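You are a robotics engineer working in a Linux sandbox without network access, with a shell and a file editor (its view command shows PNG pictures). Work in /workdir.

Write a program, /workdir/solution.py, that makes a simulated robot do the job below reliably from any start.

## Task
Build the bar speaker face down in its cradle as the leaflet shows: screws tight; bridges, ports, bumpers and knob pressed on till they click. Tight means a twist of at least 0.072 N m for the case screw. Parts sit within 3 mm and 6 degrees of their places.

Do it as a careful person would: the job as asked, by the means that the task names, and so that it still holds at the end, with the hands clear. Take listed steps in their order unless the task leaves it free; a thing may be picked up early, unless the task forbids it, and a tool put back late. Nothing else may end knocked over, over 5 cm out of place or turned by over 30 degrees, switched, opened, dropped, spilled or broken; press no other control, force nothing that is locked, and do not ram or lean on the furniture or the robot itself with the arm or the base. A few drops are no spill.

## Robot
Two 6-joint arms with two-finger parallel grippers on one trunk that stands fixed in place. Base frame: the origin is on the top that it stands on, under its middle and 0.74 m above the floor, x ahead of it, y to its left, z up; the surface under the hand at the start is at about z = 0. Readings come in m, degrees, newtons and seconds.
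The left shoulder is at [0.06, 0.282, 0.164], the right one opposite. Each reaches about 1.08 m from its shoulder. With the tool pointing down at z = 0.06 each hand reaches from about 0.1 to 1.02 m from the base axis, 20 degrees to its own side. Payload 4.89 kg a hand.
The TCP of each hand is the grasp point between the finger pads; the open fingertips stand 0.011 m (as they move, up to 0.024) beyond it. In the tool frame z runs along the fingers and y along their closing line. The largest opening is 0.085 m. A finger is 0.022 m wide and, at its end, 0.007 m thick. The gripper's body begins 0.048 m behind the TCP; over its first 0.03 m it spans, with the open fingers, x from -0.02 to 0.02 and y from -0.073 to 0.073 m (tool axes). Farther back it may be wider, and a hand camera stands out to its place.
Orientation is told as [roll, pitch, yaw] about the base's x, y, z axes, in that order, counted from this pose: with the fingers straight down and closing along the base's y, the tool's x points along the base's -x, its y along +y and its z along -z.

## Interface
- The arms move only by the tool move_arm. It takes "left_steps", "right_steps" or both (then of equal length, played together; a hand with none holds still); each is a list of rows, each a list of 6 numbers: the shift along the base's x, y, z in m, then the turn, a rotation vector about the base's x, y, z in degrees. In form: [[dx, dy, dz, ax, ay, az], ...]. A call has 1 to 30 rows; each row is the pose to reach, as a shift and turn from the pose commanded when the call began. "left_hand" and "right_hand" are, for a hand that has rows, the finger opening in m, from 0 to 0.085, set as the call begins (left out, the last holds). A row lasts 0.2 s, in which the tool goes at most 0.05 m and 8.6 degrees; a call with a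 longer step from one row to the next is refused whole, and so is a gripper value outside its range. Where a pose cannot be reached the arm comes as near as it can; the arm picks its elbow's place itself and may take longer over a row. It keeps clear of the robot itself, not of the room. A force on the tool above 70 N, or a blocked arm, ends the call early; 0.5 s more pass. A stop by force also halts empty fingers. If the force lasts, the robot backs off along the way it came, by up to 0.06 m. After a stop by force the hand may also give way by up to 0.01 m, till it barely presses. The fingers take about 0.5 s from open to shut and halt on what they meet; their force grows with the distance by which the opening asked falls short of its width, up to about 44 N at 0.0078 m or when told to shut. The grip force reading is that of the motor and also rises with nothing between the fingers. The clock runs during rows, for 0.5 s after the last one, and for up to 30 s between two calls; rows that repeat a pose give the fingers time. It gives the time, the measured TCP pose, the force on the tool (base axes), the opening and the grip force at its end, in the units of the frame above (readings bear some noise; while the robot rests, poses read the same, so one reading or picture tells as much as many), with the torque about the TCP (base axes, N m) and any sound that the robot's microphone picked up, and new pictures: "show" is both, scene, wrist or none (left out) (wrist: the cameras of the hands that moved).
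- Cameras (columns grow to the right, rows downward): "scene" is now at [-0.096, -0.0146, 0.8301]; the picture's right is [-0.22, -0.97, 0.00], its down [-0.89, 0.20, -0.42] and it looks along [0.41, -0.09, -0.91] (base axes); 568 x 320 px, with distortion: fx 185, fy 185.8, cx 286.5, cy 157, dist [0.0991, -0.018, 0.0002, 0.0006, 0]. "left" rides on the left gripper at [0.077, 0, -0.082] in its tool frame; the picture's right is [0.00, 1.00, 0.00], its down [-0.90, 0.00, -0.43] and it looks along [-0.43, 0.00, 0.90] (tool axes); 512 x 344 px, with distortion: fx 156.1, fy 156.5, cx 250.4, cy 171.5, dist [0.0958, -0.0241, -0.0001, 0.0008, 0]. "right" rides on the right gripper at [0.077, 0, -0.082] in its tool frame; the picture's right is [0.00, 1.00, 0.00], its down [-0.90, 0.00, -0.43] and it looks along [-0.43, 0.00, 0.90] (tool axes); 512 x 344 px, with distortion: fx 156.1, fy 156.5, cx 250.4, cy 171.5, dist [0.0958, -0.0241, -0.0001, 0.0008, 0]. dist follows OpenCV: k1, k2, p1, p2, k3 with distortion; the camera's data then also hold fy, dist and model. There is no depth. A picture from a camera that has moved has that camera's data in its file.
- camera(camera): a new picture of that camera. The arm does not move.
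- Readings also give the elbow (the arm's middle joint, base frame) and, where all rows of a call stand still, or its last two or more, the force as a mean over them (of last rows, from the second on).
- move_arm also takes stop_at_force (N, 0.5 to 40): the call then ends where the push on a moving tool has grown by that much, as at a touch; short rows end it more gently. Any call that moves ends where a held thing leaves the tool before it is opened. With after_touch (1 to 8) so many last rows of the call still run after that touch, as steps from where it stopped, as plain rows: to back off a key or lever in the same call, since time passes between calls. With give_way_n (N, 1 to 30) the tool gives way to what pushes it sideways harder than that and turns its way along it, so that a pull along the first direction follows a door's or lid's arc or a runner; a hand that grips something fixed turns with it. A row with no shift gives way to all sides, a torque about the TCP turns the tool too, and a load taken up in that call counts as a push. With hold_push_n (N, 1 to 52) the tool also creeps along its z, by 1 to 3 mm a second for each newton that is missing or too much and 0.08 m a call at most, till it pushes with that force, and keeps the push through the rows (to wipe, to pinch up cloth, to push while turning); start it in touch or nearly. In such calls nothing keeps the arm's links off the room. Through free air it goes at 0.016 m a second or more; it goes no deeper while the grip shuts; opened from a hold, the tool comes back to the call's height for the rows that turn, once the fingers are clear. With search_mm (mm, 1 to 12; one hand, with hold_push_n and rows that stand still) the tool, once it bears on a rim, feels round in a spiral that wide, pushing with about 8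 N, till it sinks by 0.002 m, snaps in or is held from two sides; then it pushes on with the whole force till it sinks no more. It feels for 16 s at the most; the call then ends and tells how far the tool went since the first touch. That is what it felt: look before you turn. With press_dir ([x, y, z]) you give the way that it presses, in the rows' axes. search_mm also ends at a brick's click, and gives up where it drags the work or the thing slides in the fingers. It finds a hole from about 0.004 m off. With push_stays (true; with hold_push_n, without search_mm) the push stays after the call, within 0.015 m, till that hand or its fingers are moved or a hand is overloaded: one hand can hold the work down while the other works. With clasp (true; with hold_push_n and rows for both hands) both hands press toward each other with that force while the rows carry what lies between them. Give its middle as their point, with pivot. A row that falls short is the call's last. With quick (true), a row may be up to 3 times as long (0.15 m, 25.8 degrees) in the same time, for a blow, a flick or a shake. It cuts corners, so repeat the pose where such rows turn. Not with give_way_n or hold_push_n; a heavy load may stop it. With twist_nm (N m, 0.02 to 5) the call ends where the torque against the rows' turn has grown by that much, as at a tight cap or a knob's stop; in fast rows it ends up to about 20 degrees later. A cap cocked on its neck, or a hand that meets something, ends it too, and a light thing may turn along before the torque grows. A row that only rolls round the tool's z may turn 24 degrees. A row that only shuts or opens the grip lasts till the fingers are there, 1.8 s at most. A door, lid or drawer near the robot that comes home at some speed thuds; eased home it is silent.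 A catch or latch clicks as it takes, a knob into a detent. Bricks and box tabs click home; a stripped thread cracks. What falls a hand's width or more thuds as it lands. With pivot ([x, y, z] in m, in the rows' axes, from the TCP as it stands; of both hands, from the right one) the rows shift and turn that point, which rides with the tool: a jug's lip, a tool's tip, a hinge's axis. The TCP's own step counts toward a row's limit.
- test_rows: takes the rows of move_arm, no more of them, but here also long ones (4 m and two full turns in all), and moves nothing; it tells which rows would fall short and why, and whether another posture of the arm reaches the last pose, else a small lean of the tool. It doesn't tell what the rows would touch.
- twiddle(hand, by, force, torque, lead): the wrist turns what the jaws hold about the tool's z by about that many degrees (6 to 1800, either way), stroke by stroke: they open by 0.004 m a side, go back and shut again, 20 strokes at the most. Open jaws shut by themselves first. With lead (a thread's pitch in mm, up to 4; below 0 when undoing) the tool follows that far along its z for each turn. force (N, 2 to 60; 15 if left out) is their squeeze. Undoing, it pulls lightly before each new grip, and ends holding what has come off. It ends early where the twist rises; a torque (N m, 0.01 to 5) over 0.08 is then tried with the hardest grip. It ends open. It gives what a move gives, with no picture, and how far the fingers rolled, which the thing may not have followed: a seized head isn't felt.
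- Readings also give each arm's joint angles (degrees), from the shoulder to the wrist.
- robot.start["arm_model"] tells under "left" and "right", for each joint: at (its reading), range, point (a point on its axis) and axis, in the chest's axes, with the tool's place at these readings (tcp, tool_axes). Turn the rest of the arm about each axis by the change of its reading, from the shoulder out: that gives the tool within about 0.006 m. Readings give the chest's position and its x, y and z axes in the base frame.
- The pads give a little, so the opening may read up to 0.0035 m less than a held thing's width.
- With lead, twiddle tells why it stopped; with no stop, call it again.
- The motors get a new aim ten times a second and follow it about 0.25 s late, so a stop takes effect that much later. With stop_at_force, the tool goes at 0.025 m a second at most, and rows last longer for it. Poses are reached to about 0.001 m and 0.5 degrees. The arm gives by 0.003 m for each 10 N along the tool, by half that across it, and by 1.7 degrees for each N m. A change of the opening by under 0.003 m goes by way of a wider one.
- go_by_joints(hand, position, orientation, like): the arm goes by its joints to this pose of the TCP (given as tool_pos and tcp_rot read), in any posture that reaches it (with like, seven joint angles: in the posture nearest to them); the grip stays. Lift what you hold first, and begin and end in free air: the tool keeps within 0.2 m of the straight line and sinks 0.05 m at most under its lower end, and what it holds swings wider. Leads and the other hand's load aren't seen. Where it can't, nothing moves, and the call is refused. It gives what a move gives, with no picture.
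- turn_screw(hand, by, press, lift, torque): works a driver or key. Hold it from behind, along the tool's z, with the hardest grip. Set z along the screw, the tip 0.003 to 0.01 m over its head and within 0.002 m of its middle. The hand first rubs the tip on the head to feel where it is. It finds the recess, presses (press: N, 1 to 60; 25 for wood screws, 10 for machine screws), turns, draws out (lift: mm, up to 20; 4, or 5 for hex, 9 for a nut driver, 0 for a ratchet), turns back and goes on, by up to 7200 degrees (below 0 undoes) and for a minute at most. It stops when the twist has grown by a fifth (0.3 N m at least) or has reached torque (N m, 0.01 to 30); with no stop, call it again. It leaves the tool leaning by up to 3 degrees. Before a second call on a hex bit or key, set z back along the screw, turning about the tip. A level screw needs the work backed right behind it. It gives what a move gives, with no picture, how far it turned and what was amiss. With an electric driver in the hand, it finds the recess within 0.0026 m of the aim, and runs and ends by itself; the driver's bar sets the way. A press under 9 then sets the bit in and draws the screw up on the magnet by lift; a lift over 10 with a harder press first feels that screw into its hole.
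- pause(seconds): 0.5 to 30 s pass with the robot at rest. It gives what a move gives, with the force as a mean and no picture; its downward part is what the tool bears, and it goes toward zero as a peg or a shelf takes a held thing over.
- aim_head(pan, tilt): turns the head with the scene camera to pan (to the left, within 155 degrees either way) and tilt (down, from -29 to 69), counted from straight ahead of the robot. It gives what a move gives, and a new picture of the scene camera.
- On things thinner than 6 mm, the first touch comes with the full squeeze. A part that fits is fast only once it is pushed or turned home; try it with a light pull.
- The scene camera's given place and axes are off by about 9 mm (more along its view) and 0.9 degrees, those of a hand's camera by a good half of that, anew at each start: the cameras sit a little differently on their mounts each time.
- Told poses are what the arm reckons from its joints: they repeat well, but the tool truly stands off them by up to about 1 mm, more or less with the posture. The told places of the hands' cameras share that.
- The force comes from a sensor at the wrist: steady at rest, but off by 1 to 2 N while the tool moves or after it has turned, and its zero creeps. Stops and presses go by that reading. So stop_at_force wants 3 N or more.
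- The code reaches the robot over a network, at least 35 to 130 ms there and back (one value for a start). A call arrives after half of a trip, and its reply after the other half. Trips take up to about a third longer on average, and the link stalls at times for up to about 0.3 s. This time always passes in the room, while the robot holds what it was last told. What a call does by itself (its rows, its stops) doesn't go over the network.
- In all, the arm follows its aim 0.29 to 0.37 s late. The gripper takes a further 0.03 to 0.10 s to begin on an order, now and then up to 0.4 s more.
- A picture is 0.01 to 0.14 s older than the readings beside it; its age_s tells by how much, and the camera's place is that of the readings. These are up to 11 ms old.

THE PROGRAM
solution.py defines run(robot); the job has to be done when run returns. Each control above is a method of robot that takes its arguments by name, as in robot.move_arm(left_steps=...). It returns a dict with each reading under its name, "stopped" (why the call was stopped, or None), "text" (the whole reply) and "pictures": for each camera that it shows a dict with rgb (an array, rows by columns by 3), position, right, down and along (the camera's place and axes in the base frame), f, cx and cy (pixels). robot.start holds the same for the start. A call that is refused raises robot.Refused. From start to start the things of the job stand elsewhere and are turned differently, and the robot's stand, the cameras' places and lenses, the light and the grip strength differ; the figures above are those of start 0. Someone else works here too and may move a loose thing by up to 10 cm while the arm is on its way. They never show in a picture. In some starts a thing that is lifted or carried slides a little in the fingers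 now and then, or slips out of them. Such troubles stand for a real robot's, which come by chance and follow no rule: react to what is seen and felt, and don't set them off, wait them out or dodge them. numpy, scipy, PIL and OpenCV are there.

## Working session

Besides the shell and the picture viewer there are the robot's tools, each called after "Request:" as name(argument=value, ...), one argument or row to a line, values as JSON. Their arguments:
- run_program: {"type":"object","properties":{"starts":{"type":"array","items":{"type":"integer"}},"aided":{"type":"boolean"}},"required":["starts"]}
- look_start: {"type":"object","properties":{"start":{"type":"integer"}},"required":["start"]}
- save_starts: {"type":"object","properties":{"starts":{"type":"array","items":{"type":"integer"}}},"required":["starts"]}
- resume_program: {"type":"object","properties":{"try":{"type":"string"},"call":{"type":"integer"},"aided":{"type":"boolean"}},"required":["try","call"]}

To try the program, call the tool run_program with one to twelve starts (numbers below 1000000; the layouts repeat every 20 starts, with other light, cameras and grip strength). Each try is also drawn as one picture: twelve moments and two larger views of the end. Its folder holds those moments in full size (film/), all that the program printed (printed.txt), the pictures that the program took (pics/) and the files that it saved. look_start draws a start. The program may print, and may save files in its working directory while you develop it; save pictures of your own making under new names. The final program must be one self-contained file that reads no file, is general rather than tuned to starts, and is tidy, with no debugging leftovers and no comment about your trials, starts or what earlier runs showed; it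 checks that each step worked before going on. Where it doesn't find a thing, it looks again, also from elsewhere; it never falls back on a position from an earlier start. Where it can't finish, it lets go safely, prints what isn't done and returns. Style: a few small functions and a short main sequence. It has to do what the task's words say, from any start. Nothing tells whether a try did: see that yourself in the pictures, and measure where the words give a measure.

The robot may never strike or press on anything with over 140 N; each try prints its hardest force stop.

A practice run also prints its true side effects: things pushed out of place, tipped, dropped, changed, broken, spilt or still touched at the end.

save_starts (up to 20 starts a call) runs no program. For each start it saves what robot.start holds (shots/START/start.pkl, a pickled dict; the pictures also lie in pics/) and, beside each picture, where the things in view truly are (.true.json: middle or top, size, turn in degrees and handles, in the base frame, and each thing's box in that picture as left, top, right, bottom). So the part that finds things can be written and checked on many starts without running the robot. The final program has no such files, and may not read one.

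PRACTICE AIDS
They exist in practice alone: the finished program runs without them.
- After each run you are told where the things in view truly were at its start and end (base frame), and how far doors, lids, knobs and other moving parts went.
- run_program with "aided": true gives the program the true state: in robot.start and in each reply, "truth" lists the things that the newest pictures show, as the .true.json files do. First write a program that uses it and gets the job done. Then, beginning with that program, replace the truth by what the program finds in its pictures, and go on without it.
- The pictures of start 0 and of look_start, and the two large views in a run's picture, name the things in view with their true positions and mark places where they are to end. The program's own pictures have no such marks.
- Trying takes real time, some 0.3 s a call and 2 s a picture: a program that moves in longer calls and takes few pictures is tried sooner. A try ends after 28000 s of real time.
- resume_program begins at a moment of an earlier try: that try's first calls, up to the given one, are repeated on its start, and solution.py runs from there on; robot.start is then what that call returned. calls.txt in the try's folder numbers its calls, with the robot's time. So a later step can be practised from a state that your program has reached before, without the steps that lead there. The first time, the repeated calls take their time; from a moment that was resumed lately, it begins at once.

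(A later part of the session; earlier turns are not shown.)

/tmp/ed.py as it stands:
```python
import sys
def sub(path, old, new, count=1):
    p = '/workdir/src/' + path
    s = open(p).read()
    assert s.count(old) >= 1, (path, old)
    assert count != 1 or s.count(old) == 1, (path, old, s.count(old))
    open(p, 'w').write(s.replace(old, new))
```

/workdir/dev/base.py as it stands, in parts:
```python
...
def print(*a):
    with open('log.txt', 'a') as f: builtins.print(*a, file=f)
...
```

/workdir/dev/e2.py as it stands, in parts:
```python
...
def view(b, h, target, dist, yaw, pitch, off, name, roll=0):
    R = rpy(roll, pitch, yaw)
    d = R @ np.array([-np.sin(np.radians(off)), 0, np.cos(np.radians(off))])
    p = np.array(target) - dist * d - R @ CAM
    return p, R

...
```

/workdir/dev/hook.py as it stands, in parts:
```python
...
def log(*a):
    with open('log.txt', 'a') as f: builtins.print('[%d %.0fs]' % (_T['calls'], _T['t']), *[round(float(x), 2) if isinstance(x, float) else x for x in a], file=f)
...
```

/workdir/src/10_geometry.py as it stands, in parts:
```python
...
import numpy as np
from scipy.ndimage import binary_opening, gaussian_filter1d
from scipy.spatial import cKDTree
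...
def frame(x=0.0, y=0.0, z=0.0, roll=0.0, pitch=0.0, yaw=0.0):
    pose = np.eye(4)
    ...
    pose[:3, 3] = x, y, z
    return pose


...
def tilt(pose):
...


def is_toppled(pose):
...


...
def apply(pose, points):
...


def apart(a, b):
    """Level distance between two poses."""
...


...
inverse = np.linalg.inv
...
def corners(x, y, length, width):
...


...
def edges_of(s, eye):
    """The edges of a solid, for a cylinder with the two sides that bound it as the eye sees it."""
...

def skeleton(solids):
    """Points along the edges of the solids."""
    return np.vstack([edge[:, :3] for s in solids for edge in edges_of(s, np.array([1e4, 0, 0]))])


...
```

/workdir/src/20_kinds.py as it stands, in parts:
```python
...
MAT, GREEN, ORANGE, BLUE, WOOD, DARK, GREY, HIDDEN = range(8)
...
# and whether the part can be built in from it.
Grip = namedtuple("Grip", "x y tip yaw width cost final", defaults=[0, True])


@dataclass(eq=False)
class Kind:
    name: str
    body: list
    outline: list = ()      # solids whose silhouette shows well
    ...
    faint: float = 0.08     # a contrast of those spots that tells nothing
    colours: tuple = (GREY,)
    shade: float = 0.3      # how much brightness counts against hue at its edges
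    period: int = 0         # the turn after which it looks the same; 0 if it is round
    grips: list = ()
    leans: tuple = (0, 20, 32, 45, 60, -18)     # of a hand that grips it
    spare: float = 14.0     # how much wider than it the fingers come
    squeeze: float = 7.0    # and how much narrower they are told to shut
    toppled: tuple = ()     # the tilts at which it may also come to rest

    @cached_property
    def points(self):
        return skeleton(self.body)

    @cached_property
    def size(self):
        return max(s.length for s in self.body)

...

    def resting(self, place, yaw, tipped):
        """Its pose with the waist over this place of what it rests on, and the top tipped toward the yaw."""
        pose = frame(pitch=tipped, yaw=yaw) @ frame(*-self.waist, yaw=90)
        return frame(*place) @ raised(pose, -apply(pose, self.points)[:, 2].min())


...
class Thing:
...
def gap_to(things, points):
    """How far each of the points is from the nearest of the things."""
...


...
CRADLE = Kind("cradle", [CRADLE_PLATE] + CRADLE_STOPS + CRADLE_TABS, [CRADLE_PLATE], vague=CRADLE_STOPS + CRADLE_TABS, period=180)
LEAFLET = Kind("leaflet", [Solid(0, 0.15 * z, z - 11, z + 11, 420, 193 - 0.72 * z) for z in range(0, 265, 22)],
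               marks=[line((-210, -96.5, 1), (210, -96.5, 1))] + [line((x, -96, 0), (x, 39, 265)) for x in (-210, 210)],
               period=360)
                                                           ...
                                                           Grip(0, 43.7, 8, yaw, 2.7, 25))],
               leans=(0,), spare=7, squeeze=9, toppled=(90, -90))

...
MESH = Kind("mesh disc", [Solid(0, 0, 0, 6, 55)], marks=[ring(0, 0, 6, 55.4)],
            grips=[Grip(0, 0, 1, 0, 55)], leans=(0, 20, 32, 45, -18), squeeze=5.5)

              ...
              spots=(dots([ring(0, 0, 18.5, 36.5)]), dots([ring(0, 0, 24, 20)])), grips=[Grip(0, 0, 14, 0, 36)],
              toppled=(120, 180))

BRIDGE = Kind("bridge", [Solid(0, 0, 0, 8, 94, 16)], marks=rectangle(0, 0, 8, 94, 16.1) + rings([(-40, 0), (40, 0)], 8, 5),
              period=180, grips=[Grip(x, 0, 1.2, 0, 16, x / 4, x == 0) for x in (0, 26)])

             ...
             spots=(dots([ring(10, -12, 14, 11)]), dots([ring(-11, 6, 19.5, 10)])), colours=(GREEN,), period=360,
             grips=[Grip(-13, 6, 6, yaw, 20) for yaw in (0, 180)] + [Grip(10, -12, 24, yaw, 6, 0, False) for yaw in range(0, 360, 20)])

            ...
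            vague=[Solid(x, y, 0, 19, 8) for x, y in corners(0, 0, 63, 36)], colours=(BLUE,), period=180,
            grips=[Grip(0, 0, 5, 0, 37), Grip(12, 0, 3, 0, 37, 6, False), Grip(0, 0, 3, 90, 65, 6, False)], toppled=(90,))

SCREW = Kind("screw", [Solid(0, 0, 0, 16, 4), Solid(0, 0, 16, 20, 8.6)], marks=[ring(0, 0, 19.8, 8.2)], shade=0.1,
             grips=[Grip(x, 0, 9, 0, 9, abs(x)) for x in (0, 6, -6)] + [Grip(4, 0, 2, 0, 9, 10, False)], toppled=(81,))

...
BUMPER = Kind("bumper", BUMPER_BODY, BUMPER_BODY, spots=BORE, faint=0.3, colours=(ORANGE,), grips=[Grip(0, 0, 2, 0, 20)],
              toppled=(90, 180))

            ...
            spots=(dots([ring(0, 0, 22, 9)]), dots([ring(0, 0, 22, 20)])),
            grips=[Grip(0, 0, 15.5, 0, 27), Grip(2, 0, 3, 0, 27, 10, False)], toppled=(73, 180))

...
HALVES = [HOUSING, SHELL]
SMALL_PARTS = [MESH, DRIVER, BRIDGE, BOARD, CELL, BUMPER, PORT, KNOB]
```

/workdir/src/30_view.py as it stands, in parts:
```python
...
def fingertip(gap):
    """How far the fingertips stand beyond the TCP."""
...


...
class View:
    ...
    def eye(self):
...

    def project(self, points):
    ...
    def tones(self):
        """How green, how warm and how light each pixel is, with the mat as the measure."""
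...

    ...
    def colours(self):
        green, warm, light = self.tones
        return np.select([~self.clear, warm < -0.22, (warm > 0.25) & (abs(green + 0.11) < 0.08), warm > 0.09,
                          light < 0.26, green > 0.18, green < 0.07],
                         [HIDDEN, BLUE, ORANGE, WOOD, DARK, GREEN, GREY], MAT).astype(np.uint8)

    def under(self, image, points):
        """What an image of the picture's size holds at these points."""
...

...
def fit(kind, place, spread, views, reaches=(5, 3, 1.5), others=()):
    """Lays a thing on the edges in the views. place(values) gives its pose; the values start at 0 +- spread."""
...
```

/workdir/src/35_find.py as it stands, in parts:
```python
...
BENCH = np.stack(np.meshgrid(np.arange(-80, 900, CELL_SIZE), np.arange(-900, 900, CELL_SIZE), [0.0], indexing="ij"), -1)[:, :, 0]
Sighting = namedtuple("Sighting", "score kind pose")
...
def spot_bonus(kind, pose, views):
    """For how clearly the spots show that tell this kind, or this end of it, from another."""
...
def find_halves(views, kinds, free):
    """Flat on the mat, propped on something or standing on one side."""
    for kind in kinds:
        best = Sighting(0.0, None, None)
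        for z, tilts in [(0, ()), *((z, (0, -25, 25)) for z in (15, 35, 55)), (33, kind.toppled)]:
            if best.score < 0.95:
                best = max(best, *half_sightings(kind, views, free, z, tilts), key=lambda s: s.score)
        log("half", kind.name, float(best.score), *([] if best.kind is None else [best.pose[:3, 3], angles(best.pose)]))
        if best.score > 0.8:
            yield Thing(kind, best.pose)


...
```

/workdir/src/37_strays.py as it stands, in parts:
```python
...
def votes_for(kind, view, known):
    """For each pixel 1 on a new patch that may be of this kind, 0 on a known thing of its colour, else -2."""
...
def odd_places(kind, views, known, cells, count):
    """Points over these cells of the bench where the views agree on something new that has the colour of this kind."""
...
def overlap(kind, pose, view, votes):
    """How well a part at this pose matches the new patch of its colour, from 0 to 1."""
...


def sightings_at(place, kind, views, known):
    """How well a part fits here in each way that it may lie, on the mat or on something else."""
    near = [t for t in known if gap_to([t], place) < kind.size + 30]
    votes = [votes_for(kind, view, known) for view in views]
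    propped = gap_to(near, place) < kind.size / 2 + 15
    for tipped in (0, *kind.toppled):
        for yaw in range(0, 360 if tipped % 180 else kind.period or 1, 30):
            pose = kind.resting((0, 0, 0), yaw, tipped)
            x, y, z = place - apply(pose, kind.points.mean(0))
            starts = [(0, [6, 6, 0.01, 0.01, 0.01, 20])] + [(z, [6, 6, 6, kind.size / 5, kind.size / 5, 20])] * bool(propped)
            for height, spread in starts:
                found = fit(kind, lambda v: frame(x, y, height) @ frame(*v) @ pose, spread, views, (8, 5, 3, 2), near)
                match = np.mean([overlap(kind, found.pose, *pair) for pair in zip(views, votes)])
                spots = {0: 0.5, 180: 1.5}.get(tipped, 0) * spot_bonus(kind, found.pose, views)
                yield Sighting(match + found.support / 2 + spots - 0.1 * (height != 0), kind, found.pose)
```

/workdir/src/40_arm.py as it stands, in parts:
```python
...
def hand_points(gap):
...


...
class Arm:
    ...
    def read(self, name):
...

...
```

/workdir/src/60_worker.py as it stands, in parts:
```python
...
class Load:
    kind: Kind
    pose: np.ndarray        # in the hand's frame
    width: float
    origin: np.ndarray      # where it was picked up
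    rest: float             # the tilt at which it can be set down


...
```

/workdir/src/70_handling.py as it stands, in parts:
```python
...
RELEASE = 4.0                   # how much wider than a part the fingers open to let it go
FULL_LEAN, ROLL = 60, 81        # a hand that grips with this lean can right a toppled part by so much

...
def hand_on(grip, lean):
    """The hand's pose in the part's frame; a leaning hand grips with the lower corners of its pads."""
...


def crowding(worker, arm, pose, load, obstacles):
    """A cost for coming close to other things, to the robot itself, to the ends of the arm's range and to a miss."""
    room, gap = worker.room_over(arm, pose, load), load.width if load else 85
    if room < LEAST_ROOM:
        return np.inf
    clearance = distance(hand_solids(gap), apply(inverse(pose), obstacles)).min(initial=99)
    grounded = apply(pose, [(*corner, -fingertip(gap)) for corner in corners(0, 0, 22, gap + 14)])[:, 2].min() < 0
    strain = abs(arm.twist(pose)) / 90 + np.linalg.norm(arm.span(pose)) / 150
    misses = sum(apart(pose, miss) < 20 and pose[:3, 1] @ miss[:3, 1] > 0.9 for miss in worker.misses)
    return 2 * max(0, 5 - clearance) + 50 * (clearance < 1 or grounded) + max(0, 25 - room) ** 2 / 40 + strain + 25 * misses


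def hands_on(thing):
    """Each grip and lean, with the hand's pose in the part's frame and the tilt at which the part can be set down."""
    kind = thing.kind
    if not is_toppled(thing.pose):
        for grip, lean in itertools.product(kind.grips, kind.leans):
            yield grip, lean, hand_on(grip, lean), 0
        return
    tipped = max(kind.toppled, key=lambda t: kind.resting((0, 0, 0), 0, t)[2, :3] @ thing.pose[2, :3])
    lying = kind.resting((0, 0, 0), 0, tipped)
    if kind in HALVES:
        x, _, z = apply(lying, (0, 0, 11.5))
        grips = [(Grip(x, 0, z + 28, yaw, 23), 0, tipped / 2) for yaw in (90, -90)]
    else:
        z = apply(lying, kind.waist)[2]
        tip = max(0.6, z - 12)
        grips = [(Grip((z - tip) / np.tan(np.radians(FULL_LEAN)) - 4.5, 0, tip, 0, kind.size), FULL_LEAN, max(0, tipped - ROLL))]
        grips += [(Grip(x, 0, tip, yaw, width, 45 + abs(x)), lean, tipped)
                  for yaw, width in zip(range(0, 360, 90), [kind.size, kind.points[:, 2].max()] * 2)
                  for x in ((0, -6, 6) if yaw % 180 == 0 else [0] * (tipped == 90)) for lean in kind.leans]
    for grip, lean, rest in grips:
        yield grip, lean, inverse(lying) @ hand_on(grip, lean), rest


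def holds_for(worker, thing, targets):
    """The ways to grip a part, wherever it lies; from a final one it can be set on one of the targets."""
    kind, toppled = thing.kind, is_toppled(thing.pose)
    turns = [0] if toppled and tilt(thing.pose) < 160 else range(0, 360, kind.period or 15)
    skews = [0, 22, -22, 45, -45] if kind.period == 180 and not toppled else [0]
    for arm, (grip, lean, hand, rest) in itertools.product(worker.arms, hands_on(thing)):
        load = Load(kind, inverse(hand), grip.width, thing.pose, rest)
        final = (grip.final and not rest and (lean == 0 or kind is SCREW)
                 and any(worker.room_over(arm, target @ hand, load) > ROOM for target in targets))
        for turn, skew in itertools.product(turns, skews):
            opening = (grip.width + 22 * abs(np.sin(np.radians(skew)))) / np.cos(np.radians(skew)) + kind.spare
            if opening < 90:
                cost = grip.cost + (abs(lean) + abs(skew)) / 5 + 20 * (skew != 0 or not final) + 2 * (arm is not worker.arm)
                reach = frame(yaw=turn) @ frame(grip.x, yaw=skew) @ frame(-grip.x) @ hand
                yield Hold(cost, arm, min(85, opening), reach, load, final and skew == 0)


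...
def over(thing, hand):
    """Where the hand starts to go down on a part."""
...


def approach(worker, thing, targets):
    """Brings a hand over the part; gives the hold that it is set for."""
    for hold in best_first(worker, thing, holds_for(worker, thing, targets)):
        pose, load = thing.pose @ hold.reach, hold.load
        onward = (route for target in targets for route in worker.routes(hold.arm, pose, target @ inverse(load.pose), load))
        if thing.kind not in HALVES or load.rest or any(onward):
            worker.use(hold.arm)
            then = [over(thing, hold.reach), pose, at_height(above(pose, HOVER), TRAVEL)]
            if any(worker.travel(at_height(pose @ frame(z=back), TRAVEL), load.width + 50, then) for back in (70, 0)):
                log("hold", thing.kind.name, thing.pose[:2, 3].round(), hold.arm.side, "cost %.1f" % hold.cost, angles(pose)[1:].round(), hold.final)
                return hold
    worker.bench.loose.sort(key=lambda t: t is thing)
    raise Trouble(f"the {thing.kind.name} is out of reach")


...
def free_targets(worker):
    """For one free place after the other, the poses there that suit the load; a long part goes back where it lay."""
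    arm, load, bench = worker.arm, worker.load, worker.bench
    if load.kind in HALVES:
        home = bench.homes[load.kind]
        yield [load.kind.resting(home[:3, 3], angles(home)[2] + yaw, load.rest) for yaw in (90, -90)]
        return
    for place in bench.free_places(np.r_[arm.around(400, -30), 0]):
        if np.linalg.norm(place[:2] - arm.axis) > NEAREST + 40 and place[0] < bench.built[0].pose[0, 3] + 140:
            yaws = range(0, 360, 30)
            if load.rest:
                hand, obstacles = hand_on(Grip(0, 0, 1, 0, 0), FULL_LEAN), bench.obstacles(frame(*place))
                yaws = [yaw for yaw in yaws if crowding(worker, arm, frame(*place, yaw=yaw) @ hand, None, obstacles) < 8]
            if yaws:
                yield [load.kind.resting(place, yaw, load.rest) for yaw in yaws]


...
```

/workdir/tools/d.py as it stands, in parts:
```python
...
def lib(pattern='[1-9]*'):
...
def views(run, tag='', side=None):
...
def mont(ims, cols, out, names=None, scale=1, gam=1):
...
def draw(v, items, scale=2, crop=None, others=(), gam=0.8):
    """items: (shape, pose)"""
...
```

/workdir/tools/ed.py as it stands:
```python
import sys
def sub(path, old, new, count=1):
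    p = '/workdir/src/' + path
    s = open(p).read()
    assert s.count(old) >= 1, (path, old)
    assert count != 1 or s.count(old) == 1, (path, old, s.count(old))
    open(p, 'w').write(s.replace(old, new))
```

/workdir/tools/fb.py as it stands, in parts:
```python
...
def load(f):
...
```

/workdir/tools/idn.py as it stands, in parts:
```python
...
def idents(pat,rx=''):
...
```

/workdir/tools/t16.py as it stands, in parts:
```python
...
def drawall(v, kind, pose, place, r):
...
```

View /workdir/v/a.png

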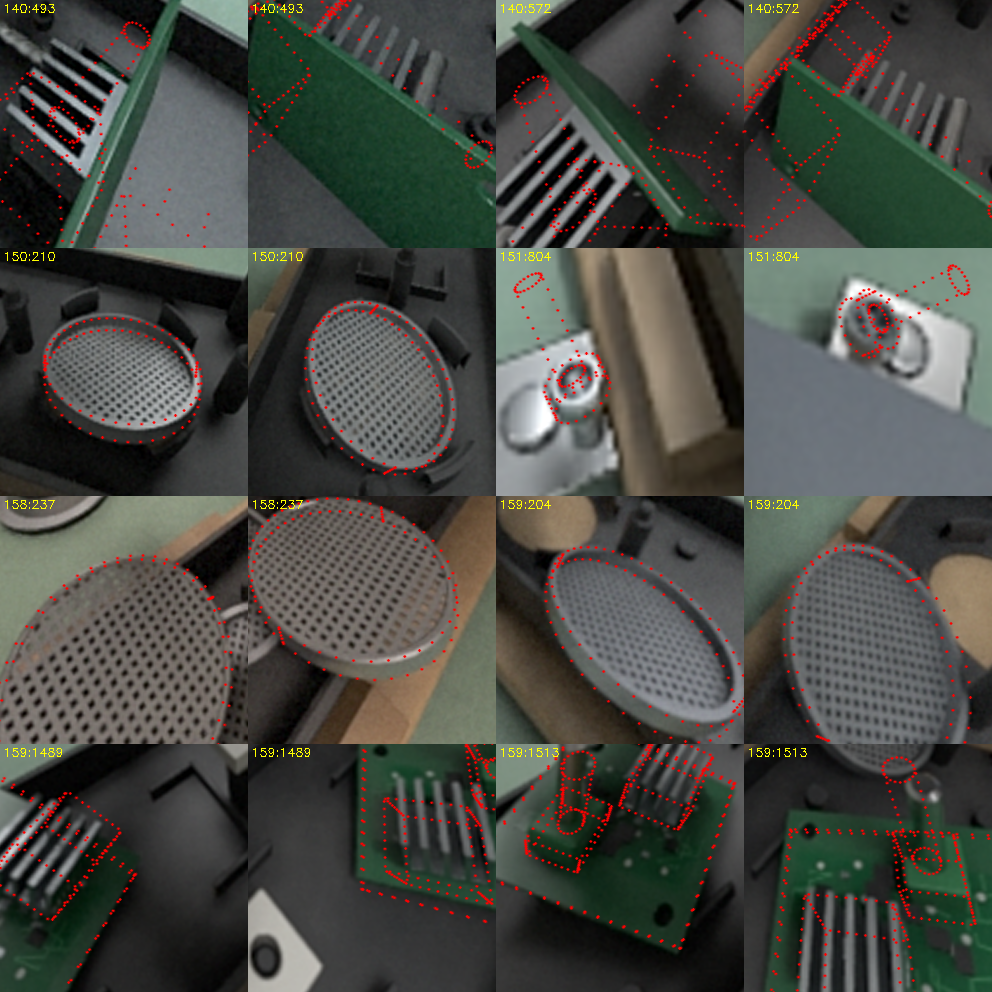

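```bash
cd /workdir && cp -r src /tmp/src_before_tumble && cat > tools/p.py <<'EOF'
from ed import sub
sub('10_geometry.py', '''def skeleton(solids):
    """Points along the edges of the solids."""
    return np.vstack([edge[:, :3] for s in solids for edge in edges_of(s, np.array([1e4, 0, 0]))])
''', '''def wireframe(solids):
    return np.vstack([edge for s in solids for edge in edges_of(s, np.array([1e4, 0, 0]))])


def skeleton(solids):
    """Points along the edges of the solids."""
    return wireframe(solids)[:, :3]


def tippings(step):
    """Turns that point the z axis all ways, about a step apart."""
    return [frame(pitch=tipped, yaw=yaw) for tipped in range(0, 181, step)
            for yaw in np.linspace(0, 360, int(360 / step * np.sin(np.radians(tipped))) + 1, endpoint=False)]
''')
sub('20_kinds.py', '''defaults=[0, True])

''', '''defaults=[0, True])

# How a part lies: spun about its own axis, then tipped over.
Lie = namedtuple("Lie", "tilt spin", defaults=[90])
UPRIGHT, ON_SIDE, UPSIDE_DOWN = Lie(0), Lie(90), Lie(180)

''')
sub('20_kinds.py', '''    toppled: tuple = ()     # the tilts at which it may also come to rest
''', '''    toppled: tuple = ()     # how else it may come to lie
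    roll: float = 81.0      # by how much a hand can right it in one go
''')
sub('20_kinds.py', '''    def resting(self, place, yaw, tipped):''', '''    def resting(self, place, yaw, lie):''')
sub('20_kinds.py', '''frame(pitch=tipped, yaw=yaw) @ frame(*-self.waist, yaw=90)''', '''frame(pitch=lie.tilt, yaw=yaw) @ frame(*-self.waist, yaw=lie.spin)''')
sub('20_kinds.py', 'toppled=(90, -90))', 'toppled=(ON_SIDE, Lie(-90)))', 2)
sub('20_kinds.py', '''            grips=[Grip(0, 0, 1, 0, 55)], leans=(0, 20, 32, 45, -18), squeeze=5.5)''',
'''            grips=[Grip(0, 0, 1, 0, 55)], leans=(0, 20, 32, 45, -18), squeeze=5.5, toppled=(UPSIDE_DOWN,), roll=100)''')
sub('20_kinds.py', 'toppled=(120, 180))', 'toppled=(Lie(120), UPSIDE_DOWN))')
sub('20_kinds.py', '''for x in (0, 26)])''', '''for x in (0, 26, 38)], toppled=(ON_SIDE,))''')
sub('20_kinds.py', '''for yaw in range(0, 360, 20)])''', '''for yaw in range(0, 360, 20)],
             toppled=tuple(Lie(110, spin) for spin in range(0, 360, 90)))''')
sub('20_kinds.py', 'toppled=(90,))', 'toppled=(ON_SIDE,))')
sub('20_kinds.py', 'toppled=(81,))', 'toppled=(Lie(81),))')
sub('20_kinds.py', 'toppled=(90, 180))', 'toppled=(ON_SIDE, UPSIDE_DOWN))', 2)
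sub('20_kinds.py', 'toppled=(73, 180))', 'toppled=(Lie(73), UPSIDE_DOWN))')
sub('35_find.py', '(33, kind.toppled)', '(33, (90, -90))')
sub('60_worker.py', '''    rest: float             # the tilt at which it can be set down''', '''    rest: Lie               # how it can be set down''')
sub('70_handling.py', '''FULL_LEAN, ROLL = 60, 81        # a hand that grips with this lean can right a toppled part by so much''',
 '''FULL_LEAN = 60                  # of a hand that grips a toppled part to right it''')
s = open('/workdir/src/70_handling.py').read()
a, b = s.index('def hands_on(thing):'), s.index('def holds_for(')
s = s[:a] + '''def toppled_grips(kind, lie):
    """Grips on a part that lies so, each with a lean and the tilt to which it rights the part."""
    pose = kind.resting((0, 0, 0), 0, lie)
    across, z = np.ptp(apply(pose, kind.points)[:, 1]), apply(pose, kind.waist)[2]
    tip, height = max(0.6, z - 12), 23 if kind in HALVES else kind.points[:, 2].max()
    if across > 85:
        x = apply(pose, (0, 0, height / 2))[0]
        return [(Grip(x, 0, 2 * z - 0.75 * height, yaw, height), 0, lie.tilt / 2) for yaw in (90, -90)]
    righting = Grip((z - tip) / np.tan(np.radians(FULL_LEAN)) - 4.5, 0, tip, 0, across)
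    lifting = [Grip(x, 0, tip, yaw, across, 45 + abs(x)) for yaw in (0, 180) for x in (0, -6, 6)]
    lifting += [Grip(0, 0, tip, yaw, height, 45) for yaw in (90, 270) if lie == ON_SIDE]
    return [(righting, FULL_LEAN, max(0, lie.tilt - kind.roll)), *itertools.product(lifting, kind.leans, [lie.tilt])]


def hands_on(thing):
    """Each grip and lean, with the hand's pose in the part's frame and how the part can be set down."""
    kind = thing.kind
    if is_toppled(thing.pose):
        lie = max(kind.toppled, key=lambda lie: kind.resting((0, 0, 0), 0, lie)[2, :3] @ thing.pose[2, :3])
        for grip, lean, rest in toppled_grips(kind, lie):
            yield grip, lean, inverse(kind.resting((0, 0, 0), 0, lie)) @ hand_on(grip, lean), Lie(rest, lie.spin)
    else:
        for grip, lean in itertools.product(kind.grips, kind.leans):
            yield grip, lean, hand_on(grip, lean), UPRIGHT


''' + s[b:]
open('/workdir/src/70_handling.py', 'w').write(s)
sub('70_handling.py', 'and tilt(thing.pose) < 160 else', 'and tilt(thing.pose) < 150 else')
sub('70_handling.py', '[0, 22, -22, 45, -45]', '[0, 15, -15, 30, -30]')
sub('70_handling.py', 'grip.final and not rest and', 'grip.final and not rest.tilt and')
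sub('70_handling.py', 'not in HALVES or load.rest or', 'not in HALVES or load.rest.tilt or')
sub('70_handling.py', '            if load.rest:\n', '            if load.rest.tilt:\n')
sub('70_handling.py', '''    grounded = apply(pose, [(*corner, -fingertip(gap)) for corner in corners(0, 0, 22, gap + 14)])[:, 2].min() < 0
''', '''    grounded = apply(pose, hand_points(round(gap)))[:, 2].min() < -0.2
''')
EOF
cd tools && python p.py; python - <<'EOF'
from idn import *
ims=[];lab=[]
for pat, rx in [('034*', '(158:1398)'), ('034*151', 'cell')]:
  for name,kind,place,vs,known,t in idents(pat, rx):
    for v in (vs*4)[:4]: ims.append(draw(v,[],3,(place,42))); lab.append(name + ' tilt %d' % (t['tilt'] if t else -1))
for name,kind,place,vs,known,t in idents('034*', '140:493|159:1513'):
    for v in (vs*4)[:4]:
        g = v.tones[0]; v.colours; v.rgb = np.dstack([(v.colours == GREEN) * 255, (g > 0.24) * 255, (g > 0.18) * 255]).astype(np.float32)
        ims.append(draw(v,[],1,(place,126))); lab.append(name)
mont(ims,4,'a',lab)
EOF
```

```text
(no output)
```

View /workdir/v/a.png

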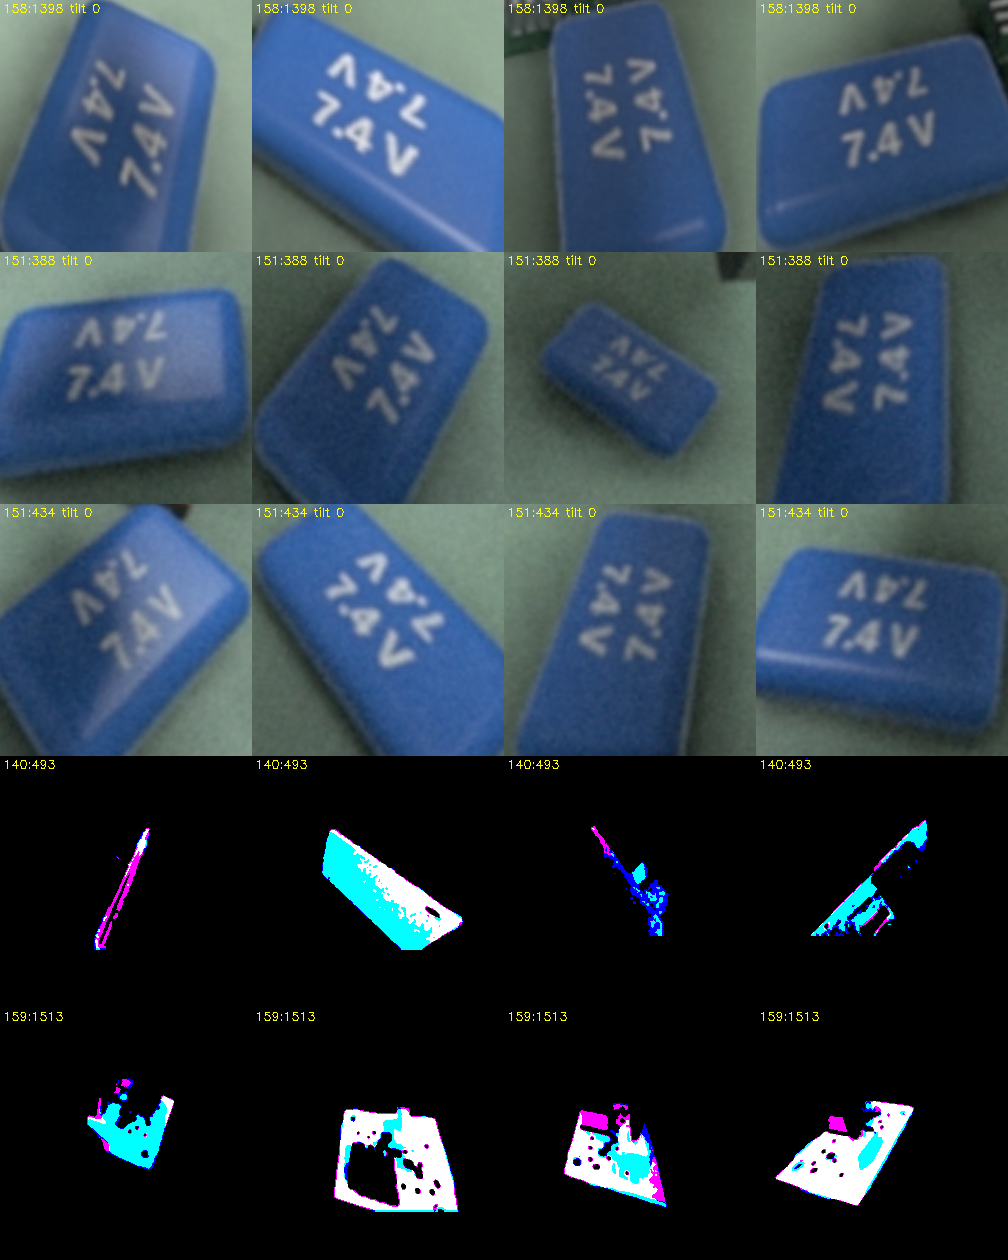

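```bash
cd /workdir && cat > tools/p.py <<'EOF'
from ed import sub
sub('30_view.py', '''                          light < 0.26, green > 0.18, green < 0.07],
                         [HIDDEN, BLUE, ORANGE, WOOD, DARK, GREEN, GREY], MAT).astype(np.uint8)
''', '''                          green > 0.18, light < 0.26, green < 0.07],
                         [HIDDEN, BLUE, ORANGE, WOOD, GREEN, DARK, GREY], MAT).astype(np.uint8)

    @cached_property
    def grain(self):
        """For each pixel a complex number: how clear an edge is there, and twice the angle of its normal."""
        down, right = np.gradient(cv2.GaussianBlur(np.log(self.rgb + 30), (0, 0), 1.2), axis=(0, 1))
        grain = np.mean((right + 1j * down) ** 2, -1)
        return np.complex64(self.clear * grain / (abs(grain) + 0.02 ** 2))
''')
s = open('/workdir/src/37_strays.py').read()
s = s[:s.index('def sightings_at(')] + '''def edge_evidence(view, votes, points, tangents):
    """For each tangent and each point, how clearly the view shows an edge that runs so through it."""
    pixels, *moved = (view.project(points + shift) @ (1, 1j) for shift in np.eye(4, 3, -1) / 10)
    along = np.tensordot(np.complex64(tangents), np.complex64(moved - pixels), 1) ** 2
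    grain = view.under(view.grain * (1 + cv2.dilate(np.uint8(votes > 0), np.ones((7, 7)))), points)
    return -(grain * along.conj()).real / (abs(along) + 1e-4)


def propped_poses(place, kind, views, votes, near, play=10):
    """Of all attitudes and of small shifts from this place, those that lay a part best on the edges in the views."""
    middle = kind.points.mean(0)
    edges = wireframe(kind.body)[::len(kind.points) // 100 + 1] - (*middle, 0, 0, 0)
    radius = np.linalg.norm(edges[:, :3], axis=1).max()
    step = max(0.9, radius / 17)
    reach = int(radius / step) + 1
    grid = place + step * np.moveaxis(np.indices([2 * (reach + play) + 1] * 3) - reach - play, 0, -1)
    tangents = np.array([turn[:3, 2] for turn in tippings(20) if turn[2, 2] > 0])
    evidence = sum(edge_evidence(*pair, grid, tangents) for pair in zip(views, votes))
    evidence[:, np.minimum(gap_to(near, grid), grid[..., 2]) < -step] = -len(views)
    windows, found = sliding_window_view(evidence, [2 * play + 1] * 3, (1, 2, 3)), []
    for tipping, spin in itertools.product(tippings(12), range(0, kind.period or 1, 12)):
        turn = tipping @ frame(yaw=UPRIGHT.spin + spin)
        cells = np.round(apply(turn, edges[:, :3]) / step).astype(int) + reach
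        scores = windows[(abs(apply(turn, edges[:, 3:]) @ tangents.T).argmax(1), *cells.T)].sum(0)
        shift = step * (np.array(np.unravel_index(scores.argmax(), scores.shape)) - play)
        found.append(Sighting(scores.max(), kind, frame(*place + shift) @ turn @ frame(*-middle)))
    for _ in range(10):
        pose = max(found, key=lambda s: s.score).pose
        yield pose
        found = [s for s in found if s.pose[:3, 2] @ pose[:3, 2] < 0.94 or apart(s.pose, pose) > 7]


def sightings_at(place, kind, views, known):
    """How well a part fits here in each way that it may lie, on the mat or on something else."""
    near = [t for t in known if gap_to([t], place) < kind.size + 30]
    votes = [votes_for(kind, view, known) for view in views]
    middle, starts = kind.points.mean(0), []
    flat, propped = [6, 6, 0.01, 0.01, 0.01, 20], [6, 6, 6, kind.size / 5, kind.size / 5, 20]
    for lie in (UPRIGHT, *kind.toppled):
        for yaw in range(0, 360 if lie.tilt % 180 else kind.period or 1, 30):
            pose = kind.resting((0, 0, 0), yaw, lie)
            x, y, z = place - apply(pose, middle)
            starts += [(frame(x, y) @ pose, flat, 'F'), (frame(x, y, z) @ pose, propped, 'P')]
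    starts += [(pose, [3, 3, 3, 6, 6, 6], 'T') for pose in propped_poses(place, kind, views, votes, near)]
    for pose, spread, tag in starts:
        pivot = frame(*apply(pose, middle))
        found = fit(kind, lambda v: pivot @ frame(*v) @ inverse(pivot) @ pose, spread, views, (8, 5, 3, 2)[tag == 'T':], near)
        match = np.mean([overlap(kind, found.pose, *pair) for pair in zip(views, votes)])
        yield tag, found.pose, match, found.support, spot_bonus(kind, found.pose, views)
'''
open('/workdir/src/37_strays.py', 'w').write(s)
sub('10_geometry.py', 'from scipy.ndimage', 'from numpy.lib.stride_tricks import sliding_window_view\nfrom scipy.ndimage')
EOF
cd tools && python p.py; cat > t17.py <<'EOF'
"""collect all candidates for all identify cases"""
from idn import *
out = []; part = int(sys.argv[2])
for i, (name,kind,place,vs,known,t) in enumerate(idents(sys.argv[1], '')):
    if not vs or i % 2 != part: continue
    cells=np.linalg.norm((BENCH-place)[...,:2],axis=-1)<kind.size/2+20
    spots=[place,*odd_places(kind,vs,known,cells,1)]
    ss = [(k,) + s for k, spot in enumerate(spots) for s in sightings_at(spot,kind,vs,known)]
    out.append(dict(name=vs[0].file.split('/')[-2][:3] + '_' + name, kind=kind.name, place=place, spots=spots, files=[v.file for v in vs], known=[(x.kind.name, x.pose) for x in known], truth=t, ss=ss))
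    pickle.dump(out, open('/tmp/cands%d.pk' % part, 'wb'))
EOF
ls ../runs/*/ident_*.pk | cut -d/ -f3 | cut -c1-3 | uniq -c; (python t17.py '0*' 0 & python t17.py '0*' 1; wait) 2>&1 | tail
```

```text
     29 027
     48 028
     19 029
     98 030
      7 033
    201 034
      6 036
Still running in the background as job /tmp/bash_jobs.1000/24213b1086d3 (pid 11429).
```

```bash
cd /workdir/tools && cat > t18.py <<'EOF'
from d import *
K={k.name:k for k in [CRADLE,LEAFLET,SCREW]+HALVES+SMALL_PARTS}
def cands(): return sorted([c for f in glob.glob('/tmp/cands*.pk') for c in pickle.load(open(f,'rb'))], key=lambda c: (c['kind'], c['name']))
def err(c, pose):
    t = c['truth']; k = K[c['kind']]
    return np.linalg.norm(apply(pose,(0,0,k.points[:,2].max()/2))-np.array(t['centre'])*1000), abs(tilt(pose) - t['tilt'])
def real(c):
    t = c['truth']
    return t and gap_to([Thing(K[n], p) for n, p in c['known'] if n == c['kind']], np.array(t['centre'])*1000) > 0
def score(s):
    k, tag, pose, match, sup, spots = s[:6]
    return match + sup / 2 + (0.5 if tilt(pose) < 55 else 1.5 * (tilt(pose) > 150)) * spots - 0.1 * (tag != 'F')
if __name__ == '__main__':
  cs = cands(); print(len(cs))
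  for c in cs:
    if real(c):
        row = []
        for tags in ('FP', 'FT', 'FPT'):
            s = max((s for s in c['ss'] if s[1] in tags), key=score); e = err(c, s[2]); row.append((s[1], score(s), *e, s[3], s[4]))
        if any(r[1] < 0.85 or r[2] > 3 or r[3] > 12 for r in row): print(c['name'], c['kind'][:6], int(c['truth']['centre'][2]*1000), c['truth']['tilt'], ' | '.join('%s %.2f e%.0f t%.0f m%.2f s%.2f' % r for r in row[:2]))
  for kind in K:
    f = sorted([(round(score(s), 2), s[1], c['name']) for c in cs if c['kind'] == kind and not real(c) for s in [max(c['ss'], key=score)]], reverse=True)
    if f: print('FALSE', kind, len(f), ' '.join('%.2f%s %s' % x for x in f[:5]))
EOF
python t18.py
```

```text
273
030_133:298 bridge 4 0 F 1.05 e0 t0 m0.82 s0.45 | T 1.29 e1 t179 m0.97 s0.85
034_140:429 bridge 27 0 P 0.78 e4 t5 m0.66 s0.45 | T 1.03 e0 t3 m0.74 s0.78
034_151:350 bridge 4 0 F 1.22 e9 t0 m0.86 s0.72 | T 1.32 e3 t152 m0.96 s0.92
027_113:281 bumper 6 180 P 1.67 e3 t6 m0.93 s0.78 | T 1.63 e4 t22 m0.90 s0.76
027_113:724 bumper 12 65 P 1.27 e1 t2 m0.90 s0.93 | F 1.09 e3 t25 m0.84 s0.50
034_157:728 bumper 9 0 F 1.38 e3 t0 m0.88 s1.00 | F 1.38 e3 t0 m0.88 s1.00
034_150:607 driver 39 0 F 0.25 e21 t120 m0.03 s0.44 | T 0.52 e1 t0 m0.03 s0.87
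034_150:631 driver 39 0 F 0.38 e31 t0 m0.03 s0.41 | T 0.54 e1 t0 m0.05 s0.89
034_140:249 mesh d 15 0 P 1.22 e1 t174 m0.96 s0.72 | T 1.25 e2 t4 m0.96 s0.80
034_150:210 mesh d 25 20 P 0.82 e1 t140 m0.52 s0.80 | T 0.88 e1 t1 m0.52 s0.92
034_150:246 mesh d 25 20 P 0.64 e3 t15 m0.46 s0.57 | T 0.87 e1 t1 m0.50 s0.94
028_111:313 screw 3 81 F 0.64 e1 t0 m0.41 s0.47 | T 0.89 e1 t2 m0.63 s0.72
034_151:1049 screw 14 0 F 0.55 e13 t81 m0.05 s1.00 | T 0.59 e1 t1 m0.27 s0.86
034_151:1209 screw 14 0 P 0.56 e2 t1 m0.29 s0.74 | T 0.58 e1 t6 m0.27 s0.82
034_151:1473 screw 14 0 F 0.65 e15 t81 m0.15 s1.00 | F 0.65 e15 t81 m0.15 s1.00
034_151:804 screw 14 0 F 0.61 e14 t81 m0.11 s1.00 | F 0.61 e14 t81 m0.11 s1.00
034_140:493 sound  36 98 F 0.57 e27 t98 m0.24 s0.35 | F 0.57 e27 t98 m0.24 s0.35
FALSE screw 83 0.68F 034_151:870 0.66F 034_151:1289 0.65F 034_151:1423 0.64F 034_151:933 0.63F 034_151:1343
FALSE mesh disc 75 1.46F 030_137:801 1.45F 030_137:1990 1.43F 030_137:1012 1.41F 030_137:1618 1.36T 030_137:415
FALSE driver 1 0.72T 034_150:644
FALSE sound board 4 0.69F 034_140:664 0.53F 034_140:806 0.52F 034_140:652 0.51F 034_140:572
FALSE port 2 1.12F 030_136:897 0.35F 029_118:435
FALSE knob 4 1.54F 029_118:557 1.26F 034_151:1741 1.21F 034_151:1702 1.02F 029_118:516
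```

```bash
cd /workdir/tools && python t18.py | grep -v "^030_133\|^034_140:429\|^027\|034_150:2\|028_111"; cat > t19.py <<'EOF'
"""show the best candidate of some cases"""
from t18 import *
from t16 import drawall
ims = []; lab = []; n = int(sys.argv[3]) if len(sys.argv) > 3 else 2
for c in cands():
    if re.search(sys.argv[1], c['name']):
        s = max((s for s in c['ss'] if s[1] in sys.argv[2]), key=score); k = K[c['kind']]
        for f in (c['files'] * 4)[:n]: ims.append(drawall(load(f), k, s[2], apply(s[2], k.points.mean(0)), max(25, k.size * 1.1))); lab.append(c['name'])
mont(ims, 4, 'a', lab)
EOF
python t19.py '150:607|150:644|151:804|140:493|151:870|133:298|151:350|137:801' FT
```

```text
402
034_151:350 bridge 4 0 F 1.22 e9 t0 m0.86 s0.72 | T 1.32 e3 t152 m0.96 s0.92
036_151:282 bridge 16 180 P 0.95 e1 t178 m0.82 s0.46 | T 1.31 e1 t2 m0.97 s0.88
036_151:340 bridge 4 180 F 1.38 e1 t180 m0.95 s0.85 | F 1.38 e1 t180 m0.95 s0.85
036_151:398 bridge 4 180 F 1.42 e1 t180 m0.95 s0.95 | F 1.42 e1 t180 m0.95 s0.95
034_157:707 bumper 9 0 F 1.35 e3 t0 m0.89 s0.92 | F 1.35 e3 t0 m0.89 s0.92
034_157:728 bumper 9 0 F 1.38 e3 t0 m0.88 s1.00 | F 1.38 e3 t0 m0.88 s1.00
034_150:607 driver 39 0 F 0.25 e21 t120 m0.03 s0.44 | T 0.52 e1 t0 m0.03 s0.87
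034_150:631 driver 39 0 F 0.38 e31 t0 m0.03 s0.41 | T 0.54 e1 t0 m0.05 s0.89
034_140:249 mesh d 15 0 P 1.22 e1 t174 m0.96 s0.72 | T 1.25 e2 t4 m0.96 s0.80
034_158:237 mesh d 34 158 F 0.55 e32 t158 m0.22 s0.67 | T 0.77 e1 t135 m0.44 s0.86
034_158:263 mesh d 34 158 F 0.49 e37 t158 m0.31 s0.36 | T 0.58 e3 t17 m0.39 s0.58
034_158:299 mesh d 34 158 F 0.54 e38 t158 m0.35 s0.37 | T 0.75 e0 t134 m0.46 s0.80
034_158:437 mesh d 34 158 F 0.47 e38 t158 m0.29 s0.36 | T 0.65 e2 t143 m0.44 s0.62
034_158:564 mesh d 34 158 F 0.56 e38 t158 m0.35 s0.41 | T 0.77 e0 t134 m0.46 s0.83
034_158:681 mesh d 34 158 F 0.47 e38 t158 m0.29 s0.35 | T 0.78 e0 t135 m0.49 s0.80
034_158:753 mesh d 34 158 F 0.51 e38 t158 m0.35 s0.32 | T 0.75 e0 t134 m0.45 s0.80
034_158:890 mesh d 34 158 F 0.47 e38 t158 m0.30 s0.34 | T 0.68 e3 t143 m0.44 s0.68
034_159:204 mesh d 33 24 P 0.43 e7 t15 m0.29 s0.49 | T 0.62 e1 t2 m0.34 s0.75
034_159:252 mesh d 33 24 F 0.40 e36 t24 m0.20 s0.41 | T 0.58 e1 t130 m0.29 s0.78
034_159:288 mesh d 33 24 F 0.34 e35 t24 m0.14 s0.41 | T 0.39 e7 t14 m0.22 s0.56
034_159:342 mesh d 33 24 F 0.73 e31 t156 m0.29 s0.88 | F 0.73 e31 t156 m0.29 s0.88
034_159:551 mesh d 33 24 F 0.51 e31 t156 m0.30 s0.41 | T 0.72 e1 t131 m0.40 s0.85
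034_159:641 mesh d 33 24 F 0.34 e35 t24 m0.13 s0.42 | T 0.37 e7 t12 m0.21 s0.52
034_159:825 mesh d 33 24 F 0.38 e35 t24 m0.14 s0.48 | F 0.38 e35 t24 m0.14 s0.48
034_159:900 mesh d 33 24 F 0.84 e31 t24 m0.34 s1.00 | F 0.84 e31 t24 m0.34 s1.00
034_151:1049 screw 14 0 F 0.55 e13 t81 m0.05 s1.00 | T 0.59 e1 t1 m0.27 s0.86
034_151:1209 screw 14 0 P 0.56 e2 t1 m0.29 s0.74 | T 0.58 e1 t6 m0.27 s0.82
034_151:1473 screw 14 0 F 0.65 e15 t81 m0.15 s1.00 | F 0.65 e15 t81 m0.15 s1.00
034_151:804 screw 14 0 F 0.61 e14 t81 m0.11 s1.00 | F 0.61 e14 t81 m0.11 s1.00
034_140:493 sound  36 98 F 0.57 e27 t98 m0.24 s0.35 | F 0.57 e27 t98 m0.24 s0.35
034_159:1513 sound  54 20 F 0.66 e32 t20 m0.33 s0.35 | T 0.81 e1 t0 m0.38 s0.75
034_159:1585 sound  54 20 F 0.70 e32 t20 m0.33 s0.46 | T 0.77 e1 t1 m0.40 s0.64
034_159:1625 sound  54 20 F 0.54 e32 t20 m0.26 s0.38 | T 0.58 e0 t1 m0.27 s0.54
034_159:1729 sound  54 20 F 0.53 e32 t20 m0.26 s0.37 | T 0.54 e1 t2 m0.26 s0.44
034_159:1781 sound  54 20 F 0.74 e33 t20 m0.33 s0.52 | T 0.87 e1 t1 m0.40 s0.83
034_159:1815 sound  54 20 F 0.79 e37 t20 m0.53 s0.39 | T 1.03 e1 t1 m0.66 s0.64
034_159:1873 sound  54 20 F 0.76 e32 t20 m0.34 s0.54 | F 0.76 e32 t20 m0.34 s0.54
034_159:1913 sound  54 20 F 0.59 e32 t20 m0.26 s0.45 | F 0.59 e32 t20 m0.26 s0.45
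FALSE screw 83 0.68F 034_151:870 0.66F 034_151:1289 0.65F 034_151:1423 0.64F 034_151:933 0.63F 034_151:1343
FALSE mesh disc 140 1.46F 030_137:801 1.45F 030_137:1990 1.43F 030_137:1012 1.41F 030_137:1618 1.36T 030_137:415
FALSE driver 5 0.84F 034_158:1095 0.82F 034_158:1128 0.80T 034_158:1161 0.72T 034_150:644 0.22F 034_158:1173
FALSE bridge 3 1.28T 036_151:521 1.27T 036_151:485 1.27P 036_151:557
FALSE sound board 12 1.12T 034_159:1741 1.12T 034_159:1549 1.10T 034_159:1501 1.09T 034_159:1925 1.04T 034_159:1693
FALSE port 3 1.22F 034_157:1117 1.12F 030_136:897 0.35F 029_118:435
FALSE knob 4 1.54F 029_118:557 1.26F 034_151:1741 1.21F 034_151:1702 1.02F 029_118:516
```

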